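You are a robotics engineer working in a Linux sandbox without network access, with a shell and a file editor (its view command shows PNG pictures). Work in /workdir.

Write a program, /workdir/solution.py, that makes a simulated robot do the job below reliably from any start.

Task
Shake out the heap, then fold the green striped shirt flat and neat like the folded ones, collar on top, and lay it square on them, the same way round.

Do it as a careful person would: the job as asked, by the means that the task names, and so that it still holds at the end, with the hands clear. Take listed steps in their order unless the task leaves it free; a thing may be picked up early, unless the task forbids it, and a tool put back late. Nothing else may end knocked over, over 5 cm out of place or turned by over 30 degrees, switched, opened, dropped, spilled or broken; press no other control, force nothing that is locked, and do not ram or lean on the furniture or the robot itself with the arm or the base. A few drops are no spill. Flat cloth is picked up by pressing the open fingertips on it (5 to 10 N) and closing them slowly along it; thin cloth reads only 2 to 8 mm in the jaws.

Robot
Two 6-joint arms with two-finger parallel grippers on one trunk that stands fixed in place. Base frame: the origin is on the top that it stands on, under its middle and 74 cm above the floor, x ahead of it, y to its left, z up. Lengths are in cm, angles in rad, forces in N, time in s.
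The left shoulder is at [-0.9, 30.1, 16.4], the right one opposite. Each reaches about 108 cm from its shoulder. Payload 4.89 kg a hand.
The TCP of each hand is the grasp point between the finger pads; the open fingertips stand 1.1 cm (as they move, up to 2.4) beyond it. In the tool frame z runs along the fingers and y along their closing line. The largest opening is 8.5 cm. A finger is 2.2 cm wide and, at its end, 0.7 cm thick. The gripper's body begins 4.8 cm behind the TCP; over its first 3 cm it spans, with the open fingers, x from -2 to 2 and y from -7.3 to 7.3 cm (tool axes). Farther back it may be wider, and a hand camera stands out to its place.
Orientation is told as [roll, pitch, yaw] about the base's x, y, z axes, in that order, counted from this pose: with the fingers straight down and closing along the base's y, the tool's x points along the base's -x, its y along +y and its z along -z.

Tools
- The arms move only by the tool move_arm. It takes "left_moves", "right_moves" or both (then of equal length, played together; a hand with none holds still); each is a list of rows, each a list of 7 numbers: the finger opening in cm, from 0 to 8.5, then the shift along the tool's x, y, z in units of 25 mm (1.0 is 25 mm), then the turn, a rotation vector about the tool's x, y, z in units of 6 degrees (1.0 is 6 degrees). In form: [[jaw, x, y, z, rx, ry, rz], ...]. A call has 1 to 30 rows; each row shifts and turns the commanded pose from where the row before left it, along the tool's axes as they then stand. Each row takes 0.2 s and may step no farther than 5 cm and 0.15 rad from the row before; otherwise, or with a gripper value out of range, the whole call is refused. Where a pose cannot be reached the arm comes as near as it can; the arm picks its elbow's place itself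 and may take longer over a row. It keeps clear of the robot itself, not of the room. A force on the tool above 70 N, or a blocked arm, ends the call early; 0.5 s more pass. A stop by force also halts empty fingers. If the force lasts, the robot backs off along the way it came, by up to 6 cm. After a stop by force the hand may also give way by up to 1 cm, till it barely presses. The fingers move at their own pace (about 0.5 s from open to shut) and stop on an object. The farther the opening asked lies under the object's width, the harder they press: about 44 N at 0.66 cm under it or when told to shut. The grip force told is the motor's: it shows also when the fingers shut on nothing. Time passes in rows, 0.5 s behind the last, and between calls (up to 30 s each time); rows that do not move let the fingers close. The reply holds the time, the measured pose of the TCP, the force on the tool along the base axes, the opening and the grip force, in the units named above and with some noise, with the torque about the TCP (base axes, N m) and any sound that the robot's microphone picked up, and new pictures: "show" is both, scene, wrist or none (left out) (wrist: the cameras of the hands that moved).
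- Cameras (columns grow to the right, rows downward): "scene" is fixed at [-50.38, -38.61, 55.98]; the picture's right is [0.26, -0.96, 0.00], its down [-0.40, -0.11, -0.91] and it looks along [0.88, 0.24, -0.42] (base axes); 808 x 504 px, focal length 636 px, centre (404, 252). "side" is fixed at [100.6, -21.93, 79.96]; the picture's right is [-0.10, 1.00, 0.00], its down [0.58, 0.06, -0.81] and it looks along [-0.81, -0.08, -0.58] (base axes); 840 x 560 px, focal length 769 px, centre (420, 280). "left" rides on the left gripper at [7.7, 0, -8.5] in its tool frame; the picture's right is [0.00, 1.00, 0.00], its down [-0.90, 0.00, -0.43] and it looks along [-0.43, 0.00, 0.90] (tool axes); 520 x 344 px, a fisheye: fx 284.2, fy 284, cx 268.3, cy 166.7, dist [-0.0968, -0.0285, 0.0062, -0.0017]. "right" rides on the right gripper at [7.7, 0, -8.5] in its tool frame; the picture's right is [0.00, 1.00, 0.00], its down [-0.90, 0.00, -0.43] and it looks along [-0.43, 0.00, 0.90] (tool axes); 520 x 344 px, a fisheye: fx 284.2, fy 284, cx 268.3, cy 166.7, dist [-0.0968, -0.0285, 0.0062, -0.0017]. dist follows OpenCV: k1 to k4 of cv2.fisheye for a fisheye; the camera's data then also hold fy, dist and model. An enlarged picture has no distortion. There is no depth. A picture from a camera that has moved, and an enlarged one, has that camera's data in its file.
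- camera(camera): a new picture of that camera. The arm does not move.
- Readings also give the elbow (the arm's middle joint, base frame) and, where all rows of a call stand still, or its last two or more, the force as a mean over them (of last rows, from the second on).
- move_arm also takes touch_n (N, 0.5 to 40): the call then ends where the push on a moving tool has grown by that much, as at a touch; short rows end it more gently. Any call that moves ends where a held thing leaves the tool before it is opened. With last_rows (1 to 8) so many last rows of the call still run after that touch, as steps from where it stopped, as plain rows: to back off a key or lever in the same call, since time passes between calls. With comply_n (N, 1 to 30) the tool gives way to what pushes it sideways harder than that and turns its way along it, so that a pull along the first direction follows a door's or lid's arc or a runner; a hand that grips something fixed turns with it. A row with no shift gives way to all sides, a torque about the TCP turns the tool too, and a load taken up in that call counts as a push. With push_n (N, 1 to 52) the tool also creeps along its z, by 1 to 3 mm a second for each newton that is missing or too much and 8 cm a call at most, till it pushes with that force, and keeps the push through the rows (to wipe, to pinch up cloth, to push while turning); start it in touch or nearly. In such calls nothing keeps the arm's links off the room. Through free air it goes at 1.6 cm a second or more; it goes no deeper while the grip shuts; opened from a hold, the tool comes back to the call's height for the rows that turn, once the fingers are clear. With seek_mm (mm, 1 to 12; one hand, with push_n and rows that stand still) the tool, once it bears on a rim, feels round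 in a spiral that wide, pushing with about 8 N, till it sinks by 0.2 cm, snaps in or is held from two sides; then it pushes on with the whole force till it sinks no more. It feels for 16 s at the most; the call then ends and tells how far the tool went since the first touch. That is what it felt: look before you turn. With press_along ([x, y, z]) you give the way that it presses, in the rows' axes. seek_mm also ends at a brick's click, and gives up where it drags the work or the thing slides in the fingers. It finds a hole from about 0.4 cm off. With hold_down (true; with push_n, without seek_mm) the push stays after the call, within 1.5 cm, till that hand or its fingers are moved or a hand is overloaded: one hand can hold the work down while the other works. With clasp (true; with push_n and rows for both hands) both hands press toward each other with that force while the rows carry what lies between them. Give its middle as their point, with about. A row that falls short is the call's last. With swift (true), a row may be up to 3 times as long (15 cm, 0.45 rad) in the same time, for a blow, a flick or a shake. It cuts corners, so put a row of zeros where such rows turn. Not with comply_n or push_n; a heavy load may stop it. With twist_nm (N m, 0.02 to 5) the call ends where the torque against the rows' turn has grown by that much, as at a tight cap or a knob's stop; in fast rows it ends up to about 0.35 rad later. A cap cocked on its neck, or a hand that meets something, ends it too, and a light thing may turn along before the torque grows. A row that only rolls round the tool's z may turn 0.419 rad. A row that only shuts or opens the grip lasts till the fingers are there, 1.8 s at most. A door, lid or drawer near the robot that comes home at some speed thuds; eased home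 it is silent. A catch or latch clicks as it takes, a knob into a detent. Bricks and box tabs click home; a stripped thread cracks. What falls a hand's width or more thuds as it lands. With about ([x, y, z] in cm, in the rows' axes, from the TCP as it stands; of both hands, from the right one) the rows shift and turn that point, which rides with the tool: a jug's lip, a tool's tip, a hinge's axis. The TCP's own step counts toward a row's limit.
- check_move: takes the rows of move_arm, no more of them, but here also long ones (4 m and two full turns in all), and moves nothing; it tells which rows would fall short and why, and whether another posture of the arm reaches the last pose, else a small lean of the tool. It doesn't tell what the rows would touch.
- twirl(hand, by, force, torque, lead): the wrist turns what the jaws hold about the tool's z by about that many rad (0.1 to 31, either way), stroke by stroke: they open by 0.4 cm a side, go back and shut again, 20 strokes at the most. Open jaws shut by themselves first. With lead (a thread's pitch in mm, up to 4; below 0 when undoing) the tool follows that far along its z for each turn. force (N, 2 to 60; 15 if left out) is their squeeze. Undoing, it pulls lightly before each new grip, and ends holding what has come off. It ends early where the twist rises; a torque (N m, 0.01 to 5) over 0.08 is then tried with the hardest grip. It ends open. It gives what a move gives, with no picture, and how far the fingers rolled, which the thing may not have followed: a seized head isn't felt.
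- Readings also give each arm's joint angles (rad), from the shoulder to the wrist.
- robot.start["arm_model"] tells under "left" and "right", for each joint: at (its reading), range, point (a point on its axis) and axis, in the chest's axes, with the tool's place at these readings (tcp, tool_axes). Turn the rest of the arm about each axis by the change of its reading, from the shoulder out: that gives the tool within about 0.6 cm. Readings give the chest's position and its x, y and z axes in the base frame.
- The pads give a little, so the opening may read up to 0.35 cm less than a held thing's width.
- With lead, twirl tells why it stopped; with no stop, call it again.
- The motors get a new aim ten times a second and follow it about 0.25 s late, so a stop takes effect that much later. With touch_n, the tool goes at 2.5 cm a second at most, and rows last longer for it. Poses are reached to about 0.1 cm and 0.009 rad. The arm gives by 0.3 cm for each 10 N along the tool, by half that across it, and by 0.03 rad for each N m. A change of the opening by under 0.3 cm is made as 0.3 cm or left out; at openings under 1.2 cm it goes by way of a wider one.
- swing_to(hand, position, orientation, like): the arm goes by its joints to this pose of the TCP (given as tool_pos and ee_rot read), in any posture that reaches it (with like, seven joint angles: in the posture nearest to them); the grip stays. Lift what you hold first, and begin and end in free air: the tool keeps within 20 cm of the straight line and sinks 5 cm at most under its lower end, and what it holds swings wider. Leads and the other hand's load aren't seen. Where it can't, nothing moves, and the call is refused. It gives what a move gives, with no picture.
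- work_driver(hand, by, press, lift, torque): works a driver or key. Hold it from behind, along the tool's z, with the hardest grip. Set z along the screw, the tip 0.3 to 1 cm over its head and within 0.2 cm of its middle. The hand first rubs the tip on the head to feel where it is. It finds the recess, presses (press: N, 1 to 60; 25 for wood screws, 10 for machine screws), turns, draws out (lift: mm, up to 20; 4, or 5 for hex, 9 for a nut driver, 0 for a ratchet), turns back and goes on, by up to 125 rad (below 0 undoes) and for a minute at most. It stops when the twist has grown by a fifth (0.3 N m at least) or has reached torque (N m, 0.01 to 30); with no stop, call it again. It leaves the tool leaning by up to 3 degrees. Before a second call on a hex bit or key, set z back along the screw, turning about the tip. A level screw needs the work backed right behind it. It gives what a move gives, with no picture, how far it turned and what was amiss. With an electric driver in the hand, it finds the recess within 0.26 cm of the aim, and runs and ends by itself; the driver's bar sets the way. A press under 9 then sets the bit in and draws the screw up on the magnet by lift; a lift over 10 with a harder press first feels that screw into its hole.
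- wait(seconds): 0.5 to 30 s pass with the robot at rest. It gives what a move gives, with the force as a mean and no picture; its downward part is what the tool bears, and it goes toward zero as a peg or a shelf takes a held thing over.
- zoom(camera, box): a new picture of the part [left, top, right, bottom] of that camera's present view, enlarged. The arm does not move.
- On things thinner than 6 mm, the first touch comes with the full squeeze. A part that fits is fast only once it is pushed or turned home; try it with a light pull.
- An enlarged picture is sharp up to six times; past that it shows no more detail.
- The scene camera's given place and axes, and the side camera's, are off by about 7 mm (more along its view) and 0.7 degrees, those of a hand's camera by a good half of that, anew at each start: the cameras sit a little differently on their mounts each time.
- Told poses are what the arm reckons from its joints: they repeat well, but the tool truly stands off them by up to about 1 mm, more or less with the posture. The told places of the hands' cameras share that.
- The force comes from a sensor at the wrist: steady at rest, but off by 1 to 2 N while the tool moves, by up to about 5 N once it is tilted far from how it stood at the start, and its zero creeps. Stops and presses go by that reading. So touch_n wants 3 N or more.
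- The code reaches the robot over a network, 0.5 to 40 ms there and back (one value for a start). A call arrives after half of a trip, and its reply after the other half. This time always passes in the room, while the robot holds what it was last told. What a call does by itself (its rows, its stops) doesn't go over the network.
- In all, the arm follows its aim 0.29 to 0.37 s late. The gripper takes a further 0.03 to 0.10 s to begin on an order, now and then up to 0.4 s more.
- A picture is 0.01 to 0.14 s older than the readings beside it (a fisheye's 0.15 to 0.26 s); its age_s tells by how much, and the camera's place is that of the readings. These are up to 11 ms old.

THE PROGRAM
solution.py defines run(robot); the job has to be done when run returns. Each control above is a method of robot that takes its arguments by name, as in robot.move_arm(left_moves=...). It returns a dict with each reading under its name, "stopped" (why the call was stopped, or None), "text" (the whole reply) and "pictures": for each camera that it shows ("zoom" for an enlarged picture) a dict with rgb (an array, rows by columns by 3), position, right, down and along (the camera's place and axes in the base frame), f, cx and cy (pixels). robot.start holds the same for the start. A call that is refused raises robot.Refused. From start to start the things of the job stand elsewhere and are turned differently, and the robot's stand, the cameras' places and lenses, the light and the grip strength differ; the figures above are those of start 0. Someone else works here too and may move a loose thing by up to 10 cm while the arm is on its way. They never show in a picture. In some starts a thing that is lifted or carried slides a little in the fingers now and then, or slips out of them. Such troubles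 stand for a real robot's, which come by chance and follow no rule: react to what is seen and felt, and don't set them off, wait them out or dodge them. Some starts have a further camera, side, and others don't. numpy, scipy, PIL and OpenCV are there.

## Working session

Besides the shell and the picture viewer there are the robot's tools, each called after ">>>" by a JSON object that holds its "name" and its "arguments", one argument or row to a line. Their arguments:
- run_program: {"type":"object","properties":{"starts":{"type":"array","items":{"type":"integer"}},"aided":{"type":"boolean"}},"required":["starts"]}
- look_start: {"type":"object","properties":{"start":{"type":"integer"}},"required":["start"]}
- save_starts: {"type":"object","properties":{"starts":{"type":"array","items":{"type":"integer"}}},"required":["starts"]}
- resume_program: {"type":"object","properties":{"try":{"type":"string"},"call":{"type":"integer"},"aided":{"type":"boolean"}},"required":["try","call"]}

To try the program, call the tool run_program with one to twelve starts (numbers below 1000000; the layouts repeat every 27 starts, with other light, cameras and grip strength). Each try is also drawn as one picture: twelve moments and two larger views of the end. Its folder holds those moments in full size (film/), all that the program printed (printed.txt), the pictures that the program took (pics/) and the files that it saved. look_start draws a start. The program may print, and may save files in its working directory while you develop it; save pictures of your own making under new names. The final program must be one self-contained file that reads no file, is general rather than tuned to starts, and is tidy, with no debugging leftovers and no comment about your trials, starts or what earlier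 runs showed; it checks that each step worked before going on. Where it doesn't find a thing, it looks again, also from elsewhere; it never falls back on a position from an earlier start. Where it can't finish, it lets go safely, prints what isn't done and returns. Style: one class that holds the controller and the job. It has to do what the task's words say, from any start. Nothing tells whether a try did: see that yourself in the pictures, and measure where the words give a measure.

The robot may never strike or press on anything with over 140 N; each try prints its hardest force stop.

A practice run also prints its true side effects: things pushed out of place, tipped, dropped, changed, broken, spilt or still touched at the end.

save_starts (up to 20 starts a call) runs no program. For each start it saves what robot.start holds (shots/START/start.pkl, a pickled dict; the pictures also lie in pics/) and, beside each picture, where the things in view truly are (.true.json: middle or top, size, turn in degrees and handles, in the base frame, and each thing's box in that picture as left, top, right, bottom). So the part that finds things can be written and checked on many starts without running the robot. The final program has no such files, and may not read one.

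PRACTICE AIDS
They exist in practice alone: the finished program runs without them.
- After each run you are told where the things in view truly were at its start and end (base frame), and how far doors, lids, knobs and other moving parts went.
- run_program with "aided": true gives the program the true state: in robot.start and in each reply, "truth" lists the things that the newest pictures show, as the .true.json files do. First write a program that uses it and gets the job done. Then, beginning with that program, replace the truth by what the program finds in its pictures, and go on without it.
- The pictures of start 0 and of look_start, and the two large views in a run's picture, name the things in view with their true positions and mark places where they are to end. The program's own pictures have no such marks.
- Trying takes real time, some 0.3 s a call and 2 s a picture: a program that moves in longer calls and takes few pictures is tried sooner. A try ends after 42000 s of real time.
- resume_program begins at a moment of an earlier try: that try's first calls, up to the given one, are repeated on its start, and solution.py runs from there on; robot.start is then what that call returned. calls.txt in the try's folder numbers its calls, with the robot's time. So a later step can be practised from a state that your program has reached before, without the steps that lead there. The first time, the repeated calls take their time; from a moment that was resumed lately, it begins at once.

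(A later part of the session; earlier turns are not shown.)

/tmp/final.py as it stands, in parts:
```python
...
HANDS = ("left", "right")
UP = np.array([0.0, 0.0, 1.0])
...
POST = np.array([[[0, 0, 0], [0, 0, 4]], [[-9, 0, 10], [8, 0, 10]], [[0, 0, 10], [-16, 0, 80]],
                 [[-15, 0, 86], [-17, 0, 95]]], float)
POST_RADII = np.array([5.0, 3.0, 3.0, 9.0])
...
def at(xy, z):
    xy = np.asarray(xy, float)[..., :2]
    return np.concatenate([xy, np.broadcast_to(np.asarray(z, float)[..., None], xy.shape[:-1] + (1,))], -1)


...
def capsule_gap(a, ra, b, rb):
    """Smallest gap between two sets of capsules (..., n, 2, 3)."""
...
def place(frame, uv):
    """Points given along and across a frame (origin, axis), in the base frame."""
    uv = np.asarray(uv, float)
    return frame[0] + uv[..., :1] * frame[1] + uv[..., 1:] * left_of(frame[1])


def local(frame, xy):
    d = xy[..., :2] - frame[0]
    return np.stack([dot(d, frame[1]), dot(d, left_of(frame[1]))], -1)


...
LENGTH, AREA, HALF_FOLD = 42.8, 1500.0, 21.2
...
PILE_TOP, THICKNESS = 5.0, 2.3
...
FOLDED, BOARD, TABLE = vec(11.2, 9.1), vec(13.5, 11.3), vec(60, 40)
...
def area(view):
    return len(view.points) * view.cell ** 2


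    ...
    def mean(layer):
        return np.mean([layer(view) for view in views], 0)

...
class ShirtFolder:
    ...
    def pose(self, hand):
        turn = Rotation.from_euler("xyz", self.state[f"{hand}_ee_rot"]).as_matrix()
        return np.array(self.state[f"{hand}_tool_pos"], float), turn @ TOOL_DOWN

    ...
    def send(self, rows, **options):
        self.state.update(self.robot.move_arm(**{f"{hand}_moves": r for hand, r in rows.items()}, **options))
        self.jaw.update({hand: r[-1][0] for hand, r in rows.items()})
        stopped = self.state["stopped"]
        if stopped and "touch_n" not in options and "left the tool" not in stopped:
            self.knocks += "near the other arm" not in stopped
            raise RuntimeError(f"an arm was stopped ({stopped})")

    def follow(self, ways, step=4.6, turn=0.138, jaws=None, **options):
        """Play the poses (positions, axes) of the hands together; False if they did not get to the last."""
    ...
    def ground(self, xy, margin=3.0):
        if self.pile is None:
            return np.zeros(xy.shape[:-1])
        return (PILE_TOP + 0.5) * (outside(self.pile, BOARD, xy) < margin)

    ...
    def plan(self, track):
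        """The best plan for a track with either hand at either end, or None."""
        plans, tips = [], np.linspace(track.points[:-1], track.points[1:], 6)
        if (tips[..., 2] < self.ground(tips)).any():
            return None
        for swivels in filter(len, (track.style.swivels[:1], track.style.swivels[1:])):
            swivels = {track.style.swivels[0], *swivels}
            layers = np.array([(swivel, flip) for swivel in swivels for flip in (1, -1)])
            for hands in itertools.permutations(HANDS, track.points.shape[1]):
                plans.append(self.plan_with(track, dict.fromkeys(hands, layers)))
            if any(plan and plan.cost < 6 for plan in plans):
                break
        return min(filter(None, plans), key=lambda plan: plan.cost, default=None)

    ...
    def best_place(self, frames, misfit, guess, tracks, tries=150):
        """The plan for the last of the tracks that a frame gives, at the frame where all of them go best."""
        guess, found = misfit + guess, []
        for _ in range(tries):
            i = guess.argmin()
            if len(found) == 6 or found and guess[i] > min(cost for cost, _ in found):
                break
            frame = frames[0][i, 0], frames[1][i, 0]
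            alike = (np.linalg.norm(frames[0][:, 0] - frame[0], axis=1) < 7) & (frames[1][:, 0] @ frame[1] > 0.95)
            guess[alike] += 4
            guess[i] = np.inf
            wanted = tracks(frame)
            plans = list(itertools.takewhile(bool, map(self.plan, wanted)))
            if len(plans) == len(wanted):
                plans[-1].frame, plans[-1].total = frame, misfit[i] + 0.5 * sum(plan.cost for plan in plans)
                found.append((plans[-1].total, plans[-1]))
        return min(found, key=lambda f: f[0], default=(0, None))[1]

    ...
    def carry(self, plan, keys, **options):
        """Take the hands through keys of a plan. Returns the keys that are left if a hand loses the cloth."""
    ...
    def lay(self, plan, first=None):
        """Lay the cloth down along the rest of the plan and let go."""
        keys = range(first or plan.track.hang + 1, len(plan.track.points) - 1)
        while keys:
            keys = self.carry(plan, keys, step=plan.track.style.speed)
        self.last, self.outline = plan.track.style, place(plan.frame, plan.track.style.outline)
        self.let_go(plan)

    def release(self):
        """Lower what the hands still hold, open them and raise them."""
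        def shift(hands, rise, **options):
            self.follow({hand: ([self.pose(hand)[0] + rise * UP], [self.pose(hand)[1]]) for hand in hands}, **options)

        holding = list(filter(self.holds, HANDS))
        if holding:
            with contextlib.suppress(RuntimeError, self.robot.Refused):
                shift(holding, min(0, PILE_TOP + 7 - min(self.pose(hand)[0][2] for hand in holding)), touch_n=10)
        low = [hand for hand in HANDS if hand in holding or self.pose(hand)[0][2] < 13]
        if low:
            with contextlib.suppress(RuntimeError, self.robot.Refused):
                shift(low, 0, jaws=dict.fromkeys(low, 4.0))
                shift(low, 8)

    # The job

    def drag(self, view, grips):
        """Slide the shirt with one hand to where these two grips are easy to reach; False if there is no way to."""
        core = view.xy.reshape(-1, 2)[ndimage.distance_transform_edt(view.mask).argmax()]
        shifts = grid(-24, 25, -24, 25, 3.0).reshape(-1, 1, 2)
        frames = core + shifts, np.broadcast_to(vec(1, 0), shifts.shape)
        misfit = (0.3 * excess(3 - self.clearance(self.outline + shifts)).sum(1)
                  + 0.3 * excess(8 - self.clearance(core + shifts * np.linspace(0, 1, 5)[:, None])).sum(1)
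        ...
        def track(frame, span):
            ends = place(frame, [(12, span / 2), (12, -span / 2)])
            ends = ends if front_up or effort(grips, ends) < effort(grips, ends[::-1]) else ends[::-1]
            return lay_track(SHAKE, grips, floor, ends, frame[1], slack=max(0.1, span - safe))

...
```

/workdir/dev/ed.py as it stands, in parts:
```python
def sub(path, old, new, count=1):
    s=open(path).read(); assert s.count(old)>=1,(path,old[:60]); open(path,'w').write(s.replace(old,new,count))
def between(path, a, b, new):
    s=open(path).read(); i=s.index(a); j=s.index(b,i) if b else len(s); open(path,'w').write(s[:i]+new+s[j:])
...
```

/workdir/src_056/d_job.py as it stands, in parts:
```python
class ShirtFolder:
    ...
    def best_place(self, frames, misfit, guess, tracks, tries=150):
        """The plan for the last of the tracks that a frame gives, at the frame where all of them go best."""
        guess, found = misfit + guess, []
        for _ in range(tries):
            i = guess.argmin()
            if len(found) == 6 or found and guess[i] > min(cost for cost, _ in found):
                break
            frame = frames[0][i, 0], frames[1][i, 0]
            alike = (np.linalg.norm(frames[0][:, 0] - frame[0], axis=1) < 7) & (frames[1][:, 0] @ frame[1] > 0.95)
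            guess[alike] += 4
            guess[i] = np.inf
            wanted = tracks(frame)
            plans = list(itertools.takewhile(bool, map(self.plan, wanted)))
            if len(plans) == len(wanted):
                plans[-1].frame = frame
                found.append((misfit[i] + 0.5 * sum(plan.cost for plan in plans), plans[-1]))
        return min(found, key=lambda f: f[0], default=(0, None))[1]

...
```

```bash
cd /workdir; sed -n 520,720p src/d_job.py; cat src/c_tracks.py
```

```text
        rim = [(hem + 1, v, 3, 1.2) for v in (3, 10, 16)] + [(hem + 7, 17, 1, 0.6), (hem - 3, 15, 0, 0.2)]
        frames, misfit = self.places(body + rim + [(12, 16, 4.5, 1), (0, 17, 0, 0.3)])
        ends, corners = (place(frames, [(u, v), (u, -v)]) for u, v in ((12, 0.4 * widest), (hem + 2, 14)))
        guess = np.minimum(effort(grips, ends), effort(grips, ends[:, ::-1]) + BARRED * front_up) + effort(corners)
        plan = self.best_place(frames, misfit, guess, lambda frame: [
            *(pinch_track(SPREAD, place(frame, mirrored((hem + u, 14)))) for u in (6, 1)), track(frame, widest)])
        if plan and self.take(plan):
            taut = plan.track.hang + 1
            self.follow({hand: (way.p[[taut]], way.R[[taut]]) for hand, way in plan.ways.items()}, touch_n=4)
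            span = np.linalg.norm(np.subtract(*(p + tip_reach(0) * R[:, 2] for p, R in map(self.pose, HANDS))))
            if span < widest - 1:
                layers = {hand: way.layer[None] for hand, way in plan.ways.items()}
                narrower = self.plan_with(track(plan.frame, max(safe, span - 1.5)), layers)
                if narrower:
                    plan.track, plan.ways, taut = narrower.track, narrower.ways, narrower.track.hang + 1
                self.carry(plan, [taut])
            self.carry(plan, taut + np.array([1, 0, 1, 0, 0]), step=14, turn=0.42, swift=True)
            self.shaken, self.vain_shakes = True, self.vain_shakes + 1
            self.lay(plan, taut + 1)
        return bool(plan)

    def shake_by(self, view, tips, front_up):
        """Shake the shirt by these tips, or first drag it to where they are handy; False if there is no way to."""
        grips = inside_tips(view.points, tips, SHAKE.inset + 0.5 * min(self.misses, 2))
        apart = np.linalg.norm(grips[1] - grips[0])
        easy = self.plan(pinch_track(SHAKE, grips))
        if not self.shaken and self.last is not DRAG and (not easy or easy.cost > AWKWARD) and self.drag(view, grips):
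            return True
        widest = max(SHAKE.span, apart)
        safe = min(widest, apart * (0.5 + 0.5 * np.sqrt(max(1, AREA / area(view)))))
        return self.shake(grips, 0.3 + self.ground(grips, -3.5), safe, widest, front_up)

    def shake_out(self, view, frame):
        """Shake the shirt by its sleeves if its frame is known, else by two tips; False if there is no way to.

        The farthest tips may be opposite corners, which do not open the shirt, so they take turns with neighbours.
        """
        kinds = farthest_tips(view.points), neighbouring_tips(view.points) if self.shaken else []
        pairs = [(sleeve_tips(view, frame), True)] if frame else []
        pairs += [(tips, False) for turn in itertools.zip_longest(*kinds) for tips in turn if tips is not None]
        first = (0, 1, 0, 1, 2, 3)[self.vain_shakes % 6] + self.misses // 2
        return (any(self.shake_by(view, *pair) for pair in pairs[first:] + pairs[:first])
                or self.last is not DRAG and any(self.drag(view, tips) for tips, _ in pairs[:3]))

    def spread(self, view, hem, side):
        """Lift the shirt by its hem, this far to either side, and lay it out face up; False if there is no way to."""
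        uv, sides = local(hem, view.points), (side, -side)
        grips = place(hem, [(uv[np.abs(uv[:, 1] - v) < 1.5, 0].min(initial=3) + SPREAD.inset, v) for v in sides])
        if not self.plan(pinch_track(SPREAD, grips)):
            return False
        ends = np.array([(SPREAD.inset - LENGTH / 2, v) for v in sides])[::face(view, hem)]
        middle = np.array([(HALF_FOLD - LENGTH / 2, s * HALVE.side) for s in (1, -1)])
        body = [(u, *rest) for u in np.linspace(-21, 21, 7) for rest in ((3.5, 1, 1), (10, 1.5, 1.2), (15.5, 0.5, 0.5))]
        frames, misfit = self.places(body + [(-21, 14, 1, 0.6), (12, 23, 0, 0.15), (26, 8, 0, 0.15)])
        misfit += 1.5 * excess(5.5 - outside(self.pile, BOARD, place(frames, middle))).sum(-1)
        guess = effort(grips, place(frames, ends)) + effort(place(frames, middle))
        plan = self.best_place(frames, misfit, guess, lambda frame: [
            pinch_track(HALVE, place(frame, middle)), lay_track(SPREAD, grips, 0.3, place(frame, ends), -frame[1])])
        if plan and self.take(plan):
            self.spreads += 1
            self.lay(plan)
        return bool(plan)

    def halve(self, view, flat):
        """Lift the shirt across its middle and lay it down doubled, collar on top; False if there is no way to."""
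        grips = place(flat, [(extent(view, flat)[1, 0] / 2, s * HALVE.side) for s in (1, -1)])
        ends = np.array([(HALVE.inset - FOLDED[0], s * HALVE.side) for s in (1, -1)])
        body = [(u, *rest) for u in (-11, -4, 3, 10) for rest in ((3.5, 1, 1), (10, 1.5, 1.2), (15.5, 0.5, 1))]
        frames, misfit = self.places(body + [(2, 22, 0, 0.3), (17, 10, 0, 0.3)])
        misfit += 0.01 * np.linalg.norm(place(frames, ends) - grips, axis=-1).sum(-1)
        for side, swing in self.drape_ways():
            held = place(frames, DRAPE.grips * (1, side))
            guess = effort(grips, place(frames, ends)) + effort(held, self.drape_ends(side))
            plan = self.best_place(frames, misfit, guess, lambda frame: [
                self.drape_track(frame, side, swing), lay_track(HALVE, grips, 0.3, place(frame, ends), -frame[1])])
            if plan:
                if self.take(plan):
                    self.lay(plan)
                return True
        return False

    def drape_ends(self, side):
        return place(self.pile, DRAPE.ends * (1, side))

    def drape_track(self, frame, side, swing):
        return lay_track(DRAPE, place(frame, DRAPE.grips * (1, side)), 0.5, self.drape_ends(side),
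                         side * left_of(self.pile[1]), PILE_TOP + 0.3, bulge=10 * (self.pile[0][0] < 0), swing=swing)

    def drape_plans(self, frame):
        """The plan for each way (side of the pile on which the hands end, swing) that has one, the best first."""
        plans = {way: self.plan(self.drape_track(frame, *way)) for way in itertools.product((1, -1), DRAPE.swings)}
        costs = {way: plan.cost + 3 * (DRAPE.swings[0] - way[1]) for way, plan in plans.items() if plan}
        return {way: plans[way] for way in sorted(costs, key=costs.get)}

    def drape_ways(self):
        """The ways to drape that are worth preparing, the most promising first."""
        others = [(side, DRAPE.swings[0]) for side in (1, -1)]
        return list(dict.fromkeys([*self.drape_plans((MIDDLE + (15, 0), self.pile[1])), *others]))

    def drape(self, view, halved):
        """Lift the doubled shirt along one side and drape it on the pile in three; False if there is no way to."""
        frame = place(halved, (extent(view, halved)[:, 0].mean(), 0)), halved[1]
        self.find_pile(frame)
        plan = next(iter(self.drape_plans(frame).values()), None)
        if plan and self.take(plan):
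            plan.frame, self.drapes = self.pile, self.drapes + 1
            self.lay(plan)
            self.pat()
        return bool(plan)

    def pat(self):
        """Press the corners of the folded shirt flat, or the nearest spots on its sides that a hand gets to."""
        for u, v in PAT.corners:
            spots = place(self.pile, [[(share * u, v)] for share in (1, 0.6, 0.25)])
            plan = next(filter(None, (self.plan(pinch_track(PAT, spot, PILE_TOP + 0.9)) for spot in spots)), None)
            if plan:
                self.descend(plan, PAT.jaw, 0)
                self.carry(plan, [0])

    def inspect(self):
        """Whether the shirt lies neatly on the pile, and its frame there (None if much of it lies beside the pile)."""
        view = top_view(self.look(ring(self.pile[0], 17), PILE_TOP), self.pile[0], 32, PILE_TOP + THICKNESS)
        pieces = blobs(keep_only(view, view.mask & (outside(self.table, TABLE, view.xy) < 3)), 50)
        if not pieces or (outside(self.pile, BOARD, keep_only(view, np.any(pieces, 0)).points) > 2).mean() > 0.25:
            return False, None
        frame, score = match(view, PACKAGE)
        if score < 0.6:
            return False, self.pile
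        u, v = local(frame, view.points).T
        flush = (np.ptp(extent(view, self.pile), axis=0) < 2 * FOLDED + 2.3).all()
        square = frame[1] @ self.pile[1] > np.cos(0.14)
        collar_in_middle = abs(np.percentile(v[u > 0], (0.2, 99.8)).mean()) < 1.8
        smooth = score > 0.88 - 0.03 * self.drapes and creases(view, frame) < 1 + 1.5 * self.drapes
        return smooth and flush and square and collar_in_middle, frame

    def lift_off(self, frame):
        """Take the shirt off the pile by one of its sides; False if there is no way to."""
        for side in (1, -1)[::(-1) ** self.misses]:
            grips = place(frame, DRAPE.ends * (1, side))
            apart = np.linalg.norm(grips[1] - grips[0])
            if self.shake(grips, PILE_TOP + THICKNESS, apart, apart):
                return True
        return False

    def advance(self, view):
        """Do the next thing that the shirt on the table needs; False if there is no way to."""
        if not self.shaken or self.misses > 3:
            return self.shake_out(view, None)
        known, flat, lenience = None, False, 0.015 * np.clip(self.spreads - 1, 0, 6)
        for shape, length, least, act in ((HALVED, 22.3, 0.895, self.drape), (FLAT, LENGTH, 0.86, self.halve)):
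            frame, score = match(view, shape)
            if score > 0.7 and abs(np.ptp(extent(view, frame)[:, 0]) - length) < 2.3:
                known, flat = frame, shape is FLAT
                if score > least - lenience and act(view, frame):
                    return True
        hem, score = match(view, HEM)
        if score > 0.93:
            known, self.vain_shakes = known or hem, 0
            # A shake by the sleeves turns the shirt face up and takes out folds that spreading leaves in.
            stubborn = self.last is SPREAD and flat and self.spreads % 2 == 0
            if (stubborn or face(view, hem) < 0) and self.shake_by(view, sleeve_tips(view, hem), True):
                return True
            if (flat or self.last is not SPREAD) and any(self.spread(view, hem, side) for side in SPREAD.sides):
                return True
        return self.shake_out(view, known)

    def step(self):
        """Look, and do what comes next; True once the job is done."""
        if self.outline is None:
            self.survey()
        if self.last is DRAPE:
            neat, frame = self.inspect()
            if neat or frame and self.lift_off(frame):
                return neat
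        view = self.find_shirt()
        if not (view and self.advance(view) or self.last is DRAPE and self.lift_off(self.pile)):
            raise RuntimeError("the shirt is out of reach" if view else "the shirt is not to be seen on the table")
        return False

    def run(self):
        setbacks = []
        for _ in range(ROUNDS):
            try:
                if self.step():
                    print("The shirt lies folded on the pile.")
                    return
            except (RuntimeError, self.robot.Refused) as error:
                setbacks.append(str(error))
                self.release()
            if len(setbacks) > 3 or self.knocks > 1 or self.misses > 7:
                break
        undone = "folded neatly on the pile" if self.shaken else "shaken out, folded or laid on the pile"
        print(f"Not done: the shirt is not {undone}.", *setbacks, sep="\n")


def run(robot):
    ShirtFolder(robot).run()


# The ways to handle the shirt.
#   jaw, push: the opening and the force of the pinch      thin: the least that the shut jaws should hold
#   closing: the jaws' direction against the line between the hands      swivels: other directions that will do
#   lean: how far the hands may lean as they come down on the cloth
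#   length: what hangs below the hands      speed: cm a row      outline: where the shirt lies afterwards
#   path: how far short of their ends and how high the hands are as they lay it down
#   gather: the share by which the hands come together at the end      stiff: the cost of twisting the held cloth
#   tilt: how far the wrists lean ahead at the end      firm: how much that matters
#   swings: how far back the hands go on that path, with room and without
def handling(**values):
    usual = dict(push=6, thin=0, closing=np.pi / 2, swivels=np.radians([0, 45, -45, 90]), length=0, gather=0, tilt=0,
                 firm=1.5, stiff=1, lean=0.6)
    return SimpleNamespace(**{**usual, **values})


DRAG = handling(jaw=6.5, speed=2.5, outline=mirrored((-12, 12), (12, 12)))
SHAKE = handling(jaw=3.5, length=29, speed=4.6, gather=0.22, tilt=0.26, firm=0.3, stiff=0,
                 path=[(35, 45), (35, 35), (24, 27), (9, 11), (2, 4.5), (0, 2.5)],
                 span=39, inset=2.0, laid=(27, 33), outline=mirrored((12, 21), (-15, 17)))
SPREAD = handling(jaw=3.0, closing=0.0, swivels=np.radians([0, 30, -30]), length=41, speed=4.3, tilt=0.2, stiff=0,
                  path=[(46, 50), (46, 42), (16.5, 12.5), (1.5, 3), (0, 1.5)],
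                  sides=(13.2, 10), inset=1.0, outline=mirrored((-22, 17), (12, 25), (22, 10)))
HALVE = handling(jaw=3.5, swivels=np.radians([0, 20, -20]), length=21, speed=3.6, tilt=0.4,
                 path=[(31, 27), (31, 22.5), (20, 17), (9, 10.3), (4.3, 6), (1.5, 3), (0, 1.5)],
                 side=12.0, inset=1.3, outline=mirrored((-12, 17), (3, 23), (12, 10)))
DRAPE = handling(jaw=5.5, push=8, thin=0.64, swivels=np.radians([0, 20, -20]), length=27, speed=0.7, tilt=0.4,
                 path=[(6, 33), (6, 29), (11.5, 23.5), (17, 17.5), (9, 9.8), (1.5, 3), (0, 1.5)],
                 grips=vec((-8.2, 9.2), (6.4, 9.2)), ends=vec((-8, 7), (7.2, 7)), swings=(17, 14.5),
                 outline=mirrored((-12, 10), (12, 10)))
PAT = handling(jaw=0.5, firm=0, stiff=0, lean=0.8, corners=vec((-8.5, 7), (6, 7), (6, -7), (-8.5, -7)))

# The tilts (lean, roll) that a hand may take along a track, and the cost of what cannot be done.
TILTS = np.radians([(a, b) for a in range(-60, 61, 15) for b in range(-60, 61, 15) if np.hypot(a, b) < 62])
PINCH_COST = 16 * TILTS[:, 0] ** 4
TILT_CHANGE = ((TILTS[:, None] - TILTS) ** 2).sum(-1)
AWKWARD, BARRED = 3.5, 1e3
ELBOW_ROOM, ELBOW_SWING, OVERHANG = 17.0, 25.0, 10.0
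MAST = vec(-5, 0)
ROUNDS = 40


def crowding(gap):
    return 0.05 * np.clip(3 - gap, 0, 3) ** 2 + (gap < 0) * (BARRED - 30 * gap)


def hand_track(style, grips, floor, keys, turns, onward, hang=0):
    """Fingertip points of the hands: above the grips, on them, through the keys and away."""
    points, angles, hang_key = [at(grips, floor + 10), at(grips, floor)], [0.0, 0.0], 1
    ahead = np.sin(style.tilt) * onward
    for i, (key, turn) in enumerate(zip([*keys, keys[-1] + 8 * UP], [*turns, turns[-1]])):
        n = int(np.linalg.norm(key - points[-1], axis=-1).max() / 14) + 2
        points += list(np.linspace(points[-1], key, n)[1:])
        angles += list(np.linspace(angles[-1], turn, n)[1:])
        if i == hang:
            hang_key = len(points) - 1
    points = np.array(points)
    wrist, weight = np.zeros((len(points), 2)), np.full(len(points), 0.25)
    wrist[-4:], weight[1], weight[-2] = ahead, 2.5, style.firm
    azimuth = bearing(grips[-1] - grips[0]) + style.closing + np.array(angles)
    return SimpleNamespace(style=style, points=points, azimuth=azimuth, wrist=wrist, weight=weight, hang=hang_key)


def pinch_track(style, grips, floor=0.3):
    return hand_track(style, grips, floor, [at(grips, floor + 6)], [0.0], np.zeros(2))


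def lay_track(style, grips, floor, ends, onward, base=0.0, slack=0.0, bulge=0.0, swing=np.inf):
    """Lift the cloth, take it round the mast and lay it out behind the hands as they sink onward to the ends."""
    back, top = style.path[0][0], base + style.path[0][1]
    start = ends - back * onward
    here, there = grips.mean(0) - MAST, start.mean(0) - MAST
    turn = wrap(bearing(ends[-1] - ends[0]) - bearing(grips[-1] - grips[0]))
    first = bearing(grips[-1] - grips[0])
    if abs(turn) > 2.4 and np.sin(first + turn / 2) * (np.sin(first) + np.sin(first + turn)) < 0:
        turn -= 2 * np.pi * np.sign(turn)
    f = np.linspace(0, 1, int(max(np.linalg.norm(there - here) / 12, abs(turn) / 0.45)) + 2)[:, None]
    radius = (1 - f) * np.linalg.norm(here) + f * np.linalg.norm(there) + bulge * np.sin(np.pi * f)
    middle = MAST + radius * heading((1 - f) * bearing(here) + f * bearing(there))[:, 0]
    span = (1 - f) * np.linalg.norm(grips[-1] - grips[0]) + f * (np.linalg.norm(ends[-1] - ends[0]) - slack)
    half = span / 2 * heading(first + f * turn)[:, 0]
    keys = [at(grips, floor + 5), *at(np.stack([middle - half, middle + half], 1), top)]
    turns, hang = [0.0, *(f[:, 0] * turn)], len(keys) - 1
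    sinking = [(min(b, swing), z) for b, z in style.path[0 if slack else 1:]]
    inward = style.gather * (ends.mean(0) - ends)
    keys += [at(ends - b * onward + np.interp(z, (2.5, 14), (1, 0)) * inward, base + z) for b, z in sinking]
    return hand_track(style, grips, floor, keys, turns + [turn] * len(sinking), onward, hang)


def effort(*pairs):
    """A rough cost of reaching pairs of points in turn, each hand keeping to its own end of the pairs."""
    costs = []
    for order in (1, -1):
        cost = 0
        for pair in pairs:
            pair = pair[..., ::order, :]
            r = np.linalg.norm(pair - [(BASE * MIRROR[hand])[:2] for hand in HANDS], axis=-1)
            cost = cost + (excess(27 - r) ** 2 / 64 + excess(r - 76) ** 2 / 80 + excess(8 - pair[..., 0]) / 12).sum(-1)
            cost = cost + 4 * excess(0.3 - unit(pair[..., 0, :] - pair[..., 1, :])[..., 1]) ** 2
        costs.append(cost)
    return np.minimum(*costs)


def cheapest(choices, other=None):
    """The cheapest run of tilts through a hand's choices, clear of the other arm's links if they are given."""
    cost = choices.cost
    if other is not None:
        cost, open_ = cost.copy(), np.nonzero(cost < BARRED)
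        cost[open_] += 0.5 * crowding(mutual_gap(choices.links[open_], other[open_[1]]))
    total, came_from = cost[:, 0], []
    for n in range(1, cost.shape[1]):
        onward = total[:, None] + choices.step[:, n - 1]
        came_from.append(onward.argmin(-1))
        total = onward.min(-1) + cost[:, n]
    layer, last = np.unravel_index(total.argmin(), total.shape)
    tilts = [last]
    for before in came_from[::-1]:
        tilts.insert(0, before[layer, tilts[0]])
    n = np.arange(len(tilts))
    own = choices.cost[layer, n, tilts].sum() + choices.step[layer, n[:-1], tilts[1:], tilts[:-1]].sum()
    return SimpleNamespace(cost=own, total=total.min(), layer=choices.layers[layer],
                           **{name: getattr(choices, name)[layer, n, tilts] for name in ("p", "R", "q", "links")})
```

```bash
cd /workdir; cat src/b_vision.py; nproc; ls -la --time-style=full-iso runs | tail -28; cat dev/decide.py; cat dev/mockall.sh; cat dev/ed.py
```

```text
# The shirt: u runs from the hem to the collar, v across. Frames of folded shirts stand in their middle.
LENGTH, AREA, HALF_FOLD = 42.8, 1500.0, 21.2
STRIPE_FROM, STRIPE_TO, STRIPE_PITCH, STRIPE_WIDTH = 3.6, 33.4, 5.93, 3.2
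PILE_TOP, THICKNESS = 5.0, 2.3
# Half the length and width of a folded shirt, of the board under the pile and of the table.
FOLDED, BOARD, TABLE = vec(11.2, 9.1), vec(13.5, 11.3), vec(60, 40)
CELL, FINGER_ROW = 0.25, 210


def grid(u0, u1, v0, v1, step):
    return np.stack(np.meshgrid(np.arange(u0, u1, step), np.arange(v0, v1, step), indexing="ij"), -1)


def front_print(u, v):
    """1 where the shirt's front is white, -1 where it is green, 0 on the number."""
    stripe = (np.abs(np.abs(v) % STRIPE_PITCH - STRIPE_PITCH / 2) < STRIPE_WIDTH / 2) & (np.abs(v) < 2 * STRIPE_PITCH)
    white = stripe & (u > STRIPE_FROM) & (u < STRIPE_TO)
    return np.where((np.abs(v) < 1.4) & (np.abs(u - 25.5) < 3.8), 0.5, 2.0 * white - 1)


def pattern(uv, **layers):
    """Sample points with a weight for each layer of a top view; a perfect match scores 1."""
    total = sum(np.abs(w).sum() for w in layers.values())
    return SimpleNamespace(uv=uv.reshape(-1, 2), layers={k: w.ravel() / total for k, w in layers.items()})


def front_pattern(start):
    """The shirt spread out face up, from this far above its hem on."""
    uv = grid(max(start - 4, 0) + 1.25, 40.5, -19.75, 20, 0.5)
    u, v = uv[..., 0], np.abs(uv[..., 1])
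    inside = np.where(v < 7, 1, 0.5 * ((v < 15) & (u < 36))) * (u > start + 1)
    around = (v > 17) & (u < 22) | (u < start - 1)
    return pattern(uv, tone=front_print(u, v) * inside, cloth=-0.5 * around)


def hem_pattern():
    uv = grid(-3.75, 12, -19.75, 20, 0.5)
    u, v = uv[..., 0], np.abs(uv[..., 1])
    inside, around = (u > 0.8) & (v < 14.8), (u < -0.8) | (v > 17)
    return pattern(uv, cloth=inside * np.where((u < 4) | (v > 11.5), 1, 0.1) - 1.0 * around,
                   tone=-1.0 * (inside & (u < 2.5)))


def folded_pattern():
    uv = grid(-13.75, 14, -11.75, 12, 0.5)
    u, v = uv[..., 0], uv[..., 1]
    inside, around = (np.abs(u + 1) < 9.5) & (np.abs(v) < 8.3), (np.abs(uv) > FOLDED + 0.9).any(-1)
    return pattern(uv, tone=front_print(u + STRIPE_TO - 1.0, v) * inside, cloth=-1.0 * around)


def table_pattern():
    uv = grid(-63.5, 64, -43.5, 44, 1.0)
    out = (np.abs(uv) - TABLE).max(-1)
    return pattern(uv, edge=-np.sign(out) * (np.abs(out) < 4), floor=-0.2 * (out < 0))


FLAT, HALVED, HEM, PACKAGE = front_pattern(0), front_pattern(HALF_FOLD - 0.6), hem_pattern(), folded_pattern()
TABLE_TOP = table_pattern()


def project(picture, points):
    d = points - np.asarray(picture["position"])
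    x, y, z = (d @ np.asarray(picture[k]) for k in ("right", "down", "along"))
    r = np.hypot(x, y) + 1e-9
    angle = np.arctan2(r, z)
    if picture.get("model") == "fisheye":
        radius = angle * np.polyval([*picture["dist"][::-1], 1], angle ** 2)
    else:
        radius = np.tan(np.minimum(angle, 1.2))
    scale = np.where(angle < 1.2, radius, 99) / r
    return picture["cx"] + picture["f"] * x * scale, picture["cy"] + picture.get("fy", picture["f"]) * y * scale


def tilted(picture, tilt):
    """The picture with its camera turned about its own right and down axes."""
    names = ("right", "down", "along")
    axes = np.array([picture[name] for name in names])
    return {**picture, **dict(zip(names, Rotation.from_rotvec(tilt @ axes[:2]).apply(axes)))}


def mount_error(pictures, points):
    """The tilt at which two pictures from one place, turned against each other, show the same cloth at these points."""
    rows = np.array([project(picture, points)[1] for picture in pictures])
    points = points[((rows > 10) & (rows < FINGER_ROW)).all(0)]
    colours = [np.moveaxis(np.log(picture["rgb"] + 3.0), -1, 0) for picture in pictures]
    greens = [ndimage.gaussian_filter(np.clip(4 * (g - np.maximum(r, b)) - 0.3, 0, 1), 1.5) for r, g, b in colours]

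    def shown(tilt):
        return [ndimage.map_coordinates(green, project(tilted(picture, tilt), points)[::-1], order=1, mode="nearest")
                for picture, green in zip(pictures, greens)]

    tilt = optimize.minimize(lambda tilt: np.abs(np.subtract(*shown(tilt))).sum() + 1e4 * tilt @ tilt, np.zeros(2),
                             method="Nelder-Mead", options=dict(initial_simplex=0.01 * np.eye(3, 2), xatol=2e-4)).x
    first, second = shown(tilt)
    trusted = first.sum() > 250 and np.abs(first - second).sum() < 0.15 * first.sum() and np.linalg.norm(tilt) < 0.04
    return tilt if trusted else None


def top_view(picture, centre, half, z, cell=CELL):
    """The picture drawn on the level plane at height z and sorted by colour."""
    xy = centre + grid(-half, half, -half, half, cell)
    u, v = project(picture, at(xy, z))
    rgb = cv2.remap(cv2.GaussianBlur(picture["rgb"], (0, 0), 0.7), u.astype(np.float32), v.astype(np.float32),
                    cv2.INTER_LINEAR)
    r, g, b = np.moveaxis(np.log(rgb + 3.0), -1, 0)
    green = ndimage.binary_opening((g - r > 0.22) & (g > b), iterations=int(0.3 / cell) + 1)
    # The green tells how bright and how warm the light is, and so what white looks like in it.
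    level, cast = np.median([g[green], (r - b)[green]], 1) if green.any() else (np.inf, 0)
    white = (np.abs(r - b - cast - 0.33) < 0.29) & (g > level - 0.1)
    white &= ~green & (ndimage.distance_transform_edt(~green) * cell < 4)
    if white.any():
        white &= r - b < np.median((r - b)[white]) + 0.17
    view = SimpleNamespace(xy=xy, cell=cell, z=z, eye=np.asarray(picture["position"], float), warmth=r - b, light=r,
                           green=green, white=white)
    return keep_only(view, ndimage.binary_fill_holes(ndimage.binary_opening(green | white, iterations=2)))


def keep_only(view, mask):
    view.mask, view.points = mask, view.xy[mask]
    view.cloth = 2.0 * mask - 1
    view.tone = (1.0 * view.white - view.green) * mask
    return view


def area(view):
    return len(view.points) * view.cell ** 2


def seen_at(view, z):
    """Where the view's lines of sight cross another height."""
    return view.eye[:2] + (view.xy - view.eye[:2]) * (view.eye[2] - z) / (view.eye[2] - view.z)


def blobs(view, least):
    """Connected pieces of cloth with at least so much green in them, the largest first."""
    labels, n = ndimage.label(view.mask)
    area = np.bincount(labels[view.green & view.mask], minlength=n + 1) * view.cell ** 2
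    return [labels == k for k in np.argsort(-area) if k and area[k] >= least]


def sample(view, layer, xy):
    return ndimage.map_coordinates(layer, np.moveaxis((xy - view.xy[0, 0]) / view.cell, -1, 0), order=1, mode="nearest")


def agreement(view, shape, frame):
    xy = place(frame, shape.uv)
    return sum(sample(view, getattr(view, name), xy) @ w for name, w in shape.layers.items())


def match(view, shape):
    """The frame in which a pattern fits the view best, and its score."""
    skip = int(round(0.5 / view.cell))
    maps = {name: getattr(view, name)[::skip, ::skip].astype(np.float32) for name in shape.layers}
    middle = shape.uv.mean(0)
    reach = int(np.linalg.norm(shape.uv - middle, axis=1).max() * 2) + 2
    found = []
    for angle in np.radians(np.arange(0, 360, 5)):
        cells = np.round(2 * place((0, heading(angle)), shape.uv - middle)).astype(int) + reach
        score = 0
        for name, w in shape.layers.items():
            kernel = np.zeros((2 * reach + 1,) * 2, np.float32)
            np.add.at(kernel, tuple(cells.T), w)
            score = score + cv2.filter2D(maps[name], -1, kernel, borderType=cv2.BORDER_REPLICATE)
        i, j = np.unravel_index(score.argmax(), score.shape)
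        found.append((score[i, j], *view.xy[i * skip, j * skip], 20 * angle))

    def frame(x):
        return place((x[:2], heading(x[2] / 20)), -middle), heading(x[2] / 20)

    x = np.array(max(found)[1:])
    best = optimize.minimize(lambda x: -agreement(view, shape, frame(x)), x, method="Nelder-Mead",
                             options=dict(initial_simplex=x + np.vstack([np.zeros(3), 0.6 * np.eye(3)]), xatol=0.03))
    return frame(best.x), -best.fun


def extent(view, frame):
    """The lowest and the highest u and v of the cloth."""
    return np.percentile(local(frame, view.points), (0.2, 99.8), axis=0)


def face(view, frame):
    """-1 if the shirt shows its plain back above the hem, else 1."""
    return -1 if sample(view, view.tone + 0.6 * view.mask, place(frame, grid(5, 12, -11, 11, 0.5))).sum() < 0 else 1


def creases(view, frame):
    """The area of the edges that run across the stripes of a folded shirt, to the left and right of its number."""
    uv = grid(-9, -0.4, -7.75, 7.8, CELL)
    light = sample(view, view.light, place(frame, uv))[:, np.abs(uv[0, :, 1]) > 1.9]
    return (np.abs(light[3:] - light[:-3]) > 0.25).sum() * CELL ** 2


def farthest_tips(points):
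    """Pairs of far apart corners of an outline, the farthest first."""
    hull = cv2.convexHull(points.astype(np.float32))[:, 0].astype(float)
    pairs = []
    for pair in sorted(itertools.combinations(hull, 2), key=lambda p: -np.linalg.norm(p[0] - p[1])):
        pair = np.array(pair)
        if all(min(np.abs(pair - p).max(), np.abs(pair[::-1] - p).max()) > 6 for p in pairs):
            pairs.append(pair)
    return pairs[:8]


def neighbouring_tips(points):
    """Pairs of corners that are likely to share an edge: an end of the longest line and a corner that stands aside."""
    ends = farthest_tips(points)[0]
    aside = (points - ends[0]) @ left_of(ends[1] - ends[0])
    corners = points[sorted((aside.argmax(), aside.argmin()), key=lambda i: -abs(aside[i]))]
    pairs = [np.array([corner, end]) for corner in corners
             for end in ends[np.argsort(-np.linalg.norm(ends - corner, axis=1))]]
    return [pair for pair in pairs if np.linalg.norm(pair[1] - pair[0]) > 16]


def sleeve_tips(view, frame):
    """The ends of the sleeves; with the front up and the collar ahead, the first one lies on the left."""
    u, v = local(frame, view.points).T
    return view.points[[np.argmax(side * v - 0.3 * np.abs(u - 29)) for side in (1, -1)[::face(view, frame)]]]


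def inside_tips(points, tips, depth):
    """Points this far in from tips of the cloth, in the middle of the cloth there."""
    middles = [points[np.linalg.norm(points - tip, axis=1) < 2 * depth].mean(0) for tip in tips]
    return tips + depth * unit(middles - tips)


def tiled(view):
    """Where the view shows the floor, which differs from the table by its net of dark joints."""
    def grown(mask, reach):
        return ndimage.distance_transform_edt(~mask) * view.cell < reach

    lines = ndimage.grey_closing(view.light, 5) - view.light > 0.06
    lines &= ~grown((view.warmth < 0.15) | (view.light < 3.3), 1.5) & ~grown(view.green, 7)
    labels = ndimage.label(lines, np.ones((3, 3)))[0]
    return ~grown(~grown(lines & (np.bincount(labels.ravel())[labels] > 25), 7), 7)


def find_table(views):
    """The frame of the table, with the wall on its left. The table is warmer in colour than the floor and the wall."""
    def mean(layer):
        return np.mean([layer(view) for view in views], 0)

    edge = mean(lambda view: np.clip(10 * (view.warmth - ndimage.gaussian_filter(view.warmth, 3 / view.cell)), -1, 1))
    merged = SimpleNamespace(xy=views[0].xy, cell=views[0].cell, edge=edge, floor=mean(tiled))
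    (centre, axis), _ = match(merged, TABLE_TOP)
    unlike_wall = merged.floor + mean(lambda view: np.clip(view.warmth, 0, 0.6))
    beyond = grid(-TABLE[0], TABLE[0], TABLE[1] + 4, TABLE[1] + 16, 1.0)
    frames = (centre, axis), (centre, -axis)
    return min(frames, key=lambda frame: sample(merged, unlike_wall, place(frame, beyond)).sum())
2
drwxr-xr-x   3 agent agent  4096 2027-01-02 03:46:32.754827908 +0000 051_start1004
drwxr-xr-x   3 agent agent  4096 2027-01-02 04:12:16.046901687 +0000 052_start1004
drwxr-xr-x   4 agent agent  4096 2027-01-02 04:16:24.854913581 +0000 053_start1009
drwxr-xr-x   4 agent agent  4096 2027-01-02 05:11:38.547071997 +0000 054_start241
drwxr-xr-x   4 agent agent  4096 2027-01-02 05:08:15.511062290 +0000 054_start242
drwxr-xr-x   4 agent agent  4096 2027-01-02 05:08:47.799063834 +0000 054_start244
drwxr-xr-x   4 agent agent  4096 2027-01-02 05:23:15.775105328 +0000 054_start245
drwxr-xr-x   4 agent agent  4096 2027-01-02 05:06:45.807058002 +0000 054_start246
drwxr-xr-x   4 agent agent  4096 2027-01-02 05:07:57.479061428 +0000 054_start247
drwxr-xr-x   4 agent agent  4096 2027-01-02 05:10:51.715069758 +0000 054_start248
drwxr-xr-x   4 agent agent  4096 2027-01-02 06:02:30.063217878 +0000 054_start249
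drwxr-xr-x   4 agent agent  4096 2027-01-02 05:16:26.435085759 +0000 054_start250
drwxr-xr-x   4 agent agent  4096 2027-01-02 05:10:57.519070035 +0000 054_start251
drwxr-xr-x   4 agent agent  4096 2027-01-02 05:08:56.831064266 +0000 054_start252
drwxr-xr-x   4 agent agent  4096 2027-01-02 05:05:46.359055160 +0000 054_start253
drwxr-xr-x   4 agent agent  4096 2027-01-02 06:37:30.439318289 +0000 055_start246
drwxr-xr-x   4 agent agent  4096 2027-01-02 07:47:28.903519002 +0000 056_start254
drwxr-xr-x   4 agent agent  4096 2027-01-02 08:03:02.287563624 +0000 056_start255
drwxr-xr-x   4 agent agent  4096 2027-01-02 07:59:08.051552426 +0000 056_start256
drwxr-xr-x   4 agent agent  4096 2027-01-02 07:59:26.431553305 +0000 056_start260
drwxr-xr-x   4 agent agent  4096 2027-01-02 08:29:06.959638425 +0000 056_start261
drwxr-xr-x   4 agent agent  4096 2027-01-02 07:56:51.063545877 +0000 056_start262
drwxr-xr-x   4 agent agent  4096 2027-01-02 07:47:22.731518707 +0000 056_start263
drwxr-xr-x   4 agent agent  4096 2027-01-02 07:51:56.871531813 +0000 056_start264
drwxr-xr-x   4 agent agent  4096 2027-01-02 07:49:55.787526024 +0000 056_start266
drwxr-xr-x   4 agent agent  4096 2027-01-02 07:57:19.395547232 +0000 056_start267
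drwxr-xr-x   4 agent agent  4096 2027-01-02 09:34:44.467826663 +0000 056_start270
drwxr-xr-x   4 agent agent  4096 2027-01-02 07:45:42.487513915 +0000 056_start276
import sys,time; sys.path.insert(0,'/workdir/dev')
from offline import *
# decide.py run_start pic:spreads:last:vain ... : what advance() would do on a look
s,P,tilt=state('/workdir/runs/'+sys.argv[1]); s.pile=S.match(S.top_view(P[5],s.pile[0],24,S.PILE_TOP),S.PACKAGE)[0]
print('table',s.table,'pile',s.pile)
s.state={f'{k}_joint angles':[0,0,0,1.3,1.3,1.57,0] for k in S.HANDS}; s.random=np.random.default_rng(0)
name=lambda st:next(k for k,v in vars(S).items() if v is st)
ims=[]
for item in sys.argv[2:]:
    n,sp,last,vain=item.split(':'); p=next(p for p in P if p['file'].split('/')[-1].startswith(n)); v=s.shirt_in(p)
    s.shaken,s.last,s.spreads,s.vain_shakes,s.misses,s.drapes=int(sp)>=0,getattr(S,last,None),max(0,int(sp)),int(vain),0,0; s.outline=v.points[::200]; got=[]
    s.take=lambda plan:got.append(plan) and False
    for f in ('spread','halve','shake','drag','drape'):
        def w(*a,f=f,**k):
            t=time.time(); r=getattr(S.ShirtFolder,f)(s,*a,**k); print('  ',f,r,'%.1fs'%(time.time()-t), np.round(a[0],1).tolist() if f=='shake' else ''); return r
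        setattr(s,f,w)
    print(n); s.advance(v); K=3.4
    xy=np.stack(np.meshgrid(np.arange(80,-45,-1/K),np.arange(65,-65,-1/K),indexing='ij'),-1); u,w_=S.project(p,S.at(xy,.5)); im=cv2.remap(p['rgb'],u.astype('f'),w_.astype('f'),1)[...,::-1].copy()
    px=lambda q:(int((65-q[1])*K),int((80-q[0])*K))
    for fr,h in ((s.table,S.TABLE),(s.pile,S.BOARD)): cv2.polylines(im,[np.array([px(q) for q in S.place(fr,h*[(1,1),(1,-1),(-1,-1),(-1,1)])])],True,(0,255,255),1)
    for plan in got:
        print('  ',name(plan.track.style),'cost %.1f'%plan.cost,'total %.1f'%getattr(plan,'total',-1),list(plan.ways))
        for k,c in enumerate(((0,0,255),(255,0,0))[:plan.track.points.shape[1]]):
            pts=[px(q) for q in plan.track.points[:,k]]; cv2.circle(im,pts[0],5,c,2); cv2.polylines(im,[np.array(pts)],False,c,1); cv2.circle(im,pts[-1],3,c,-1)
    cv2.putText(im,n,(4,16),0,.6,(0,255,255),1); ims.append(im)
while len(ims)%4: ims.append(0*ims[0])
cv2.imwrite('/tmp/d.jpg',np.vstack([np.hstack(ims[i:i+4]) for i in range(0,len(ims),4)]))
cd /workdir; cat dev/v0.py dev/log_tail.py > /tmp/tail0.py; TAIL=/tmp/tail0.py TB=${TB:-200} OMP_NUM_THREADS=1 python dev/sim.py "$@" | grep -v "^The shirt lies" | tail -${TL:-60}; bash dev/costs.sh "$@"; grep -H -E "RELEASE|inspect False" $(for n in "$@"; do echo /tmp/mock_start$n/log.txt; done) | cut -c1-400 | head
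def sub(path, old, new, count=1):
    s=open(path).read(); assert s.count(old)>=1,(path,old[:60]); open(path,'w').write(s.replace(old,new,count))
def between(path, a, b, new):
    s=open(path).read(); i=s.index(a); j=s.index(b,i) if b else len(s); open(path,'w').write(s[:i]+new+s[j:])
A,B,C,D=(f'/workdir/src/{n}.py' for n in ('a_geometry','b_vision','c_tracks','d_job')); T='/workdir/dev/log_tail.py'
```

```bash
cd /workdir; python - <<'E'
exec(open('dev/ed.py').read())
sub(D,"""                plans[-1].frame, plans[-1].total = frame, misfit[i] + 0.5 * sum(plan.cost for plan in plans)
                found.append((plans[-1].total, plans[-1]))
""","""                plans[-1].frame = frame
                found.append((misfit[i] + 0.5 * sum(plan.cost for plan in plans), plans[-1]))
""")
sub(D,"""        if (tips[..., 2] < self.ground(tips)).any():
            return None
""","""        if (tips[..., 2] < self.ground(tips)).any() or winds_round_post(tips[:, 2:-1], track.style.length):
            return None
""")
sub(C,"""def effort(*pairs):""",'''def winds_round_post(tips, length):
    """Whether cloth of this length, hanging between pairs of fingertip points, would be drawn through the post."""
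    lines = np.array([at(tips, np.clip(tips[..., 2] - drop, 1, None)) for drop in (0, length / 2, length)])
    return tips.shape[-2] == 2 and (capsule_gap(lines[..., None, :, :], np.zeros(1), POST, POST_RADII) < 0).any()


def effort(*pairs):''')
sub(D,"""        safe = min(widest, apart * (0.5 + 0.5 * np.sqrt(max(1, AREA / area(view)))))
""","""        safe = apart if self.shaken else min(widest, apart * (0.5 + 0.5 * np.sqrt(max(1, AREA / area(view)))))
""")
sub(D,"""                if narrower:
                    plan.track, plan.ways, taut = narrower.track, narrower.ways, narrower.track.hang + 1
                self.carry(plan, [taut])
""","""                if not narrower:
                    raise RuntimeError("the shirt cannot be shaken without stretching it")
                plan.track, plan.ways, taut = narrower.track, narrower.ways, narrower.track.hang + 1
                self.carry(plan, [taut])
""")
between(D,"    def release(self):","    # The job",'''    def release(self):
        """Lower what the hands still hold over the table, open them and raise them."""
        def shift(hands, by, **options):
            with contextlib.suppress(RuntimeError, self.robot.Refused):
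                self.follow({hand: ([self.pose(hand)[0] + by], [self.pose(hand)[1]]) for hand in hands}, **options)

        holding = list(filter(self.holds, HANDS))
        held = np.array([self.pose(hand)[0] for hand in holding])
        if holding and held[:, 2].min() > PILE_TOP + 7:
            middle = local(self.table, held.mean(0))
            inward = place((0, self.table[1]), np.clip(middle, 20 - TABLE, TABLE - 20) - middle)
            shift(holding, at(inward, 0.0), touch_n=10)
            shift(holding, (PILE_TOP + 7 - held[:, 2].min()) * UP, touch_n=10)
        low = [hand for hand in HANDS if hand in holding or self.pose(hand)[0][2] < 13]
        if low:
            shift(low, 0, jaws=dict.fromkeys(low, 4.0))
            shift(low, 8 * UP)

''')
sub(D,"""            plan.frame, self.drapes = self.pile, self.drapes + 1
            self.lay(plan)
""","""            plan.frame, self.drapes = self.pile, self.drapes + 1
            # The shirt has to stop swinging before its lower edge meets the pile.
            self.send({hand: [[0.0] * 7] * 15 for hand in plan.ways})
            self.lay(plan)
""")
E
OUT=/tmp/final.py bash dev/build.sh; cat dev/build.sh; cat dev/offline.py; cat dev/scores.py; ls /tmp/widths.pkl; ls runs/056_start270/pics runs/056_start255/pics; cat runs/056_start270/printed.txt | head -20
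```

```text
#!/bin/bash
# build.sh [tail]  -> solution.py
cd /workdir; cat src/a_geometry.py src/b_vision.py src/c_tracks.py src/d_job.py $1 > ${OUT:-solution.py}
import sys,glob,json,pickle; sys.path.insert(0,'/workdir')
import numpy as np, cv2
import importlib.util
spec=importlib.util.spec_from_file_location('S','/tmp/final.py'); S=importlib.util.module_from_spec(spec); spec.loader.exec_module(S)
def pics(d):
    out=[]
    for f in sorted(glob.glob(d+'/pics/*_left.png')+glob.glob(d+'/pics/*_right.png'))[2:]:
        p=json.load(open(f[:-3]+'json')); p['rgb']=cv2.imread(f)[...,::-1].copy(); p['hand']=f.split('_')[-1][:-4]; p['file']=f; out.append(p)
    return out
def NS(d): return 4 if int(d.split('/')[-1][:3])>=47 else 2
def state(d):
    """table, pile, tilts and corrected pictures of an unaided try"""
    P=pics(d); views=[S.top_view(p,S.MIDDLE,90,0,.5) for p in P[:NS(d)]]
    s=object.__new__(S.ShirtFolder); s.table=S.find_table(views)
    s.pile=max((S.match(S.top_view(p,S.vec(25,0),55,S.PILE_TOP,.5),S.PACKAGE) for p in P[:NS(d)]),key=lambda f:f[1])[0]
    tilt={}; out=[]
    for a,b in zip(P[NS(d):],P[NS(d)+1:]):
        if a['hand']==b['hand'] and a['hand'] not in tilt and np.linalg.norm(np.subtract(a['position'],b['position']))<1:
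            tilt[a['hand']]=S.mount_error([a,b],S.at(np.array(a['position'][:2])+S.grid(-30,30,-30,30,.4),0).reshape(-1,3))
    P=[S.tilted(p,tilt[p['hand']]) if tilt.get(p['hand']) is not None else p for p in P]
    return s,P,tilt
if __name__=='__main__':
    s,P,tilt=state(sys.argv[1]); print(tilt,[p['file'][-12:] for p in P])
    v=s.shirt_in(P[-3]); h,sc=S.match(v,S.HALVED); frame=S.place(h,(S.extent(v,h)[:,0].mean(),0)),h[1]
    view=S.top_view(P[-2],s.pile[0],36,S.PILE_TOP); S.keep_only(view,view.mask&(S.outside(frame,S.vec(12,20),S.seen_at(view,1.0))>0)); pile,ps=S.match(view,S.PACKAGE)
    r=lambda a:np.round(a,3).tolist()
    print(sc,ps); print('STATE=',dict(table=[r(s.table[0]),r(s.table[1])],pile=[r(pile[0]),r(pile[1])],frame=[r(frame[0]),r(frame[1])]))
import sys,glob,pickle,os,time
exec(''.join(open(f'/workdir/src/{n}.py').read() for n in ('a_geometry','b_vision','c_tracks','d_job')))
def shirt(p):
    s=ShirtFolder.__new__(ShirtFolder); s.pile,s.table=p['pile'],p['table']; return s.shirt_in(p['fish'])
if __name__=='__main__':
  for n in sys.argv[2].split(','):
    for f in sorted(glob.glob(f'/workdir/runs/{sys.argv[1]}_start{n}/[0-9][0-9]_*.pkl')):
        p=pickle.load(open(f,'rb'))
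        if 'survey' in f: continue
        if 'pile' in f or 'stack' in f:
            fr,sc=match(top_view(p['fish'],p['spot'],36,5 if 'pile' in f else 7.5),PACKAGE); print(n,os.path.basename(f),round(sc,2),local(p['pile'],fr[0]).round(1)); continue
        v=shirt(p); t=time.time(); M={k:match(v,P) for k,P in FRONTS.items()}; k=max(M,key=lambda k:M[k][1]); uv=local(M[k][0],v.points)
        prof=[np.percentile(uv[np.abs(uv[:,0]-u)<1.5,1],[0,100]).round(1).tolist() if (np.abs(uv[:,0]-u)<1.5).any() else None for u in (3,20,35)]
        print(n,os.path.basename(f)[:-4],[round(float(m[1]),2) for m in M.values()],k,'hem %.2f'%match(v,HEM)[1],prof if M[k][1]>.6 else '',np.percentile(uv[:,0],[.2,99.8]).round(1),'%.1fs'%(time.time()-t))
/tmp/widths.pkl
runs/056_start255/pics:
000_left.json
000_left.png
000_right.json
000_right.png
000_scene.json
000_scene.png
000_side.json
000_side.png
002_left.json
002_left.png
003_right.json
003_right.png
005_left.json
005_left.png
006_right.json
006_right.png
009_left.json
009_left.png
012_left.json
012_left.png
014_left.json
014_left.png
031_right.json
031_right.png
034_right.json
034_right.png
050_right.json
050_right.png
065_left.json
065_left.png
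082_right.json
082_right.png
094_right.json
094_right.png
106_left.json
106_left.png
123_right.json
123_right.png
140_right.json
140_right.png
142_right.json
142_right.png
144_left.json
144_left.png
146_left.json
146_left.png
149_right.json
149_right.png
151_right.json
151_right.png
153_left.json
153_left.png
157_right.json
157_right.png
159_left.json
159_left.png
161_left.json
161_left.png
163_right.json
163_right.png
165_right.json
165_right.png
169_left.json
169_left.png
171_right.json
171_right.png
173_left.json
173_left.png
175_left.json
175_left.png
177_right.json
177_right.png
181_right.json
181_right.png

runs/056_start270/pics:
000_left.json
000_left.png
000_right.json
000_right.png
000_scene.json
000_scene.png
000_side.json
000_side.png
002_left.json
002_left.png
003_right.json
003_right.png
006_left.json
006_left.png
007_right.json
007_right.png
010_left.json
010_left.png
013_left.json
013_left.png
015_right.json
015_right.png
018_right.json
018_right.png
031_right.json
031_right.png
051_right.json
051_right.png
069_right.json
069_right.png
087_right.json
087_right.png
089_right.json
089_right.png
101_right.json
101_right.png
118_left.json
118_left.png
128_left.json
128_left.png
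143_right.json
143_right.png
152_right.json
152_right.png
163_left.json
163_left.png
179_right.json
179_right.png
181_right.json
181_right.png
195_right.json
195_right.png
209_left.json
209_left.png
222_left.json
222_left.png
235_left.json
235_left.png
248_left.json
248_left.png
250_left.json
250_left.png
262_left.json
262_left.png
275_left.json
275_left.png
288_left.json
288_left.png
298_left.json
298_left.png
313_right.json
313_right.png
315_left.json
315_left.png
329_right.json
329_right.png
331_right.json
331_right.png
347_right.json
347_right.png
349_right.json
349_right.png
352_right.json
352_right.png
354_right.json
354_right.png
357_right.json
357_right.png
Not done: the shirt is not folded neatly on the pile.
there is no free way for the arms
there is no free way for the arms
there is no free way for the arms
there is no free way for the arms
```

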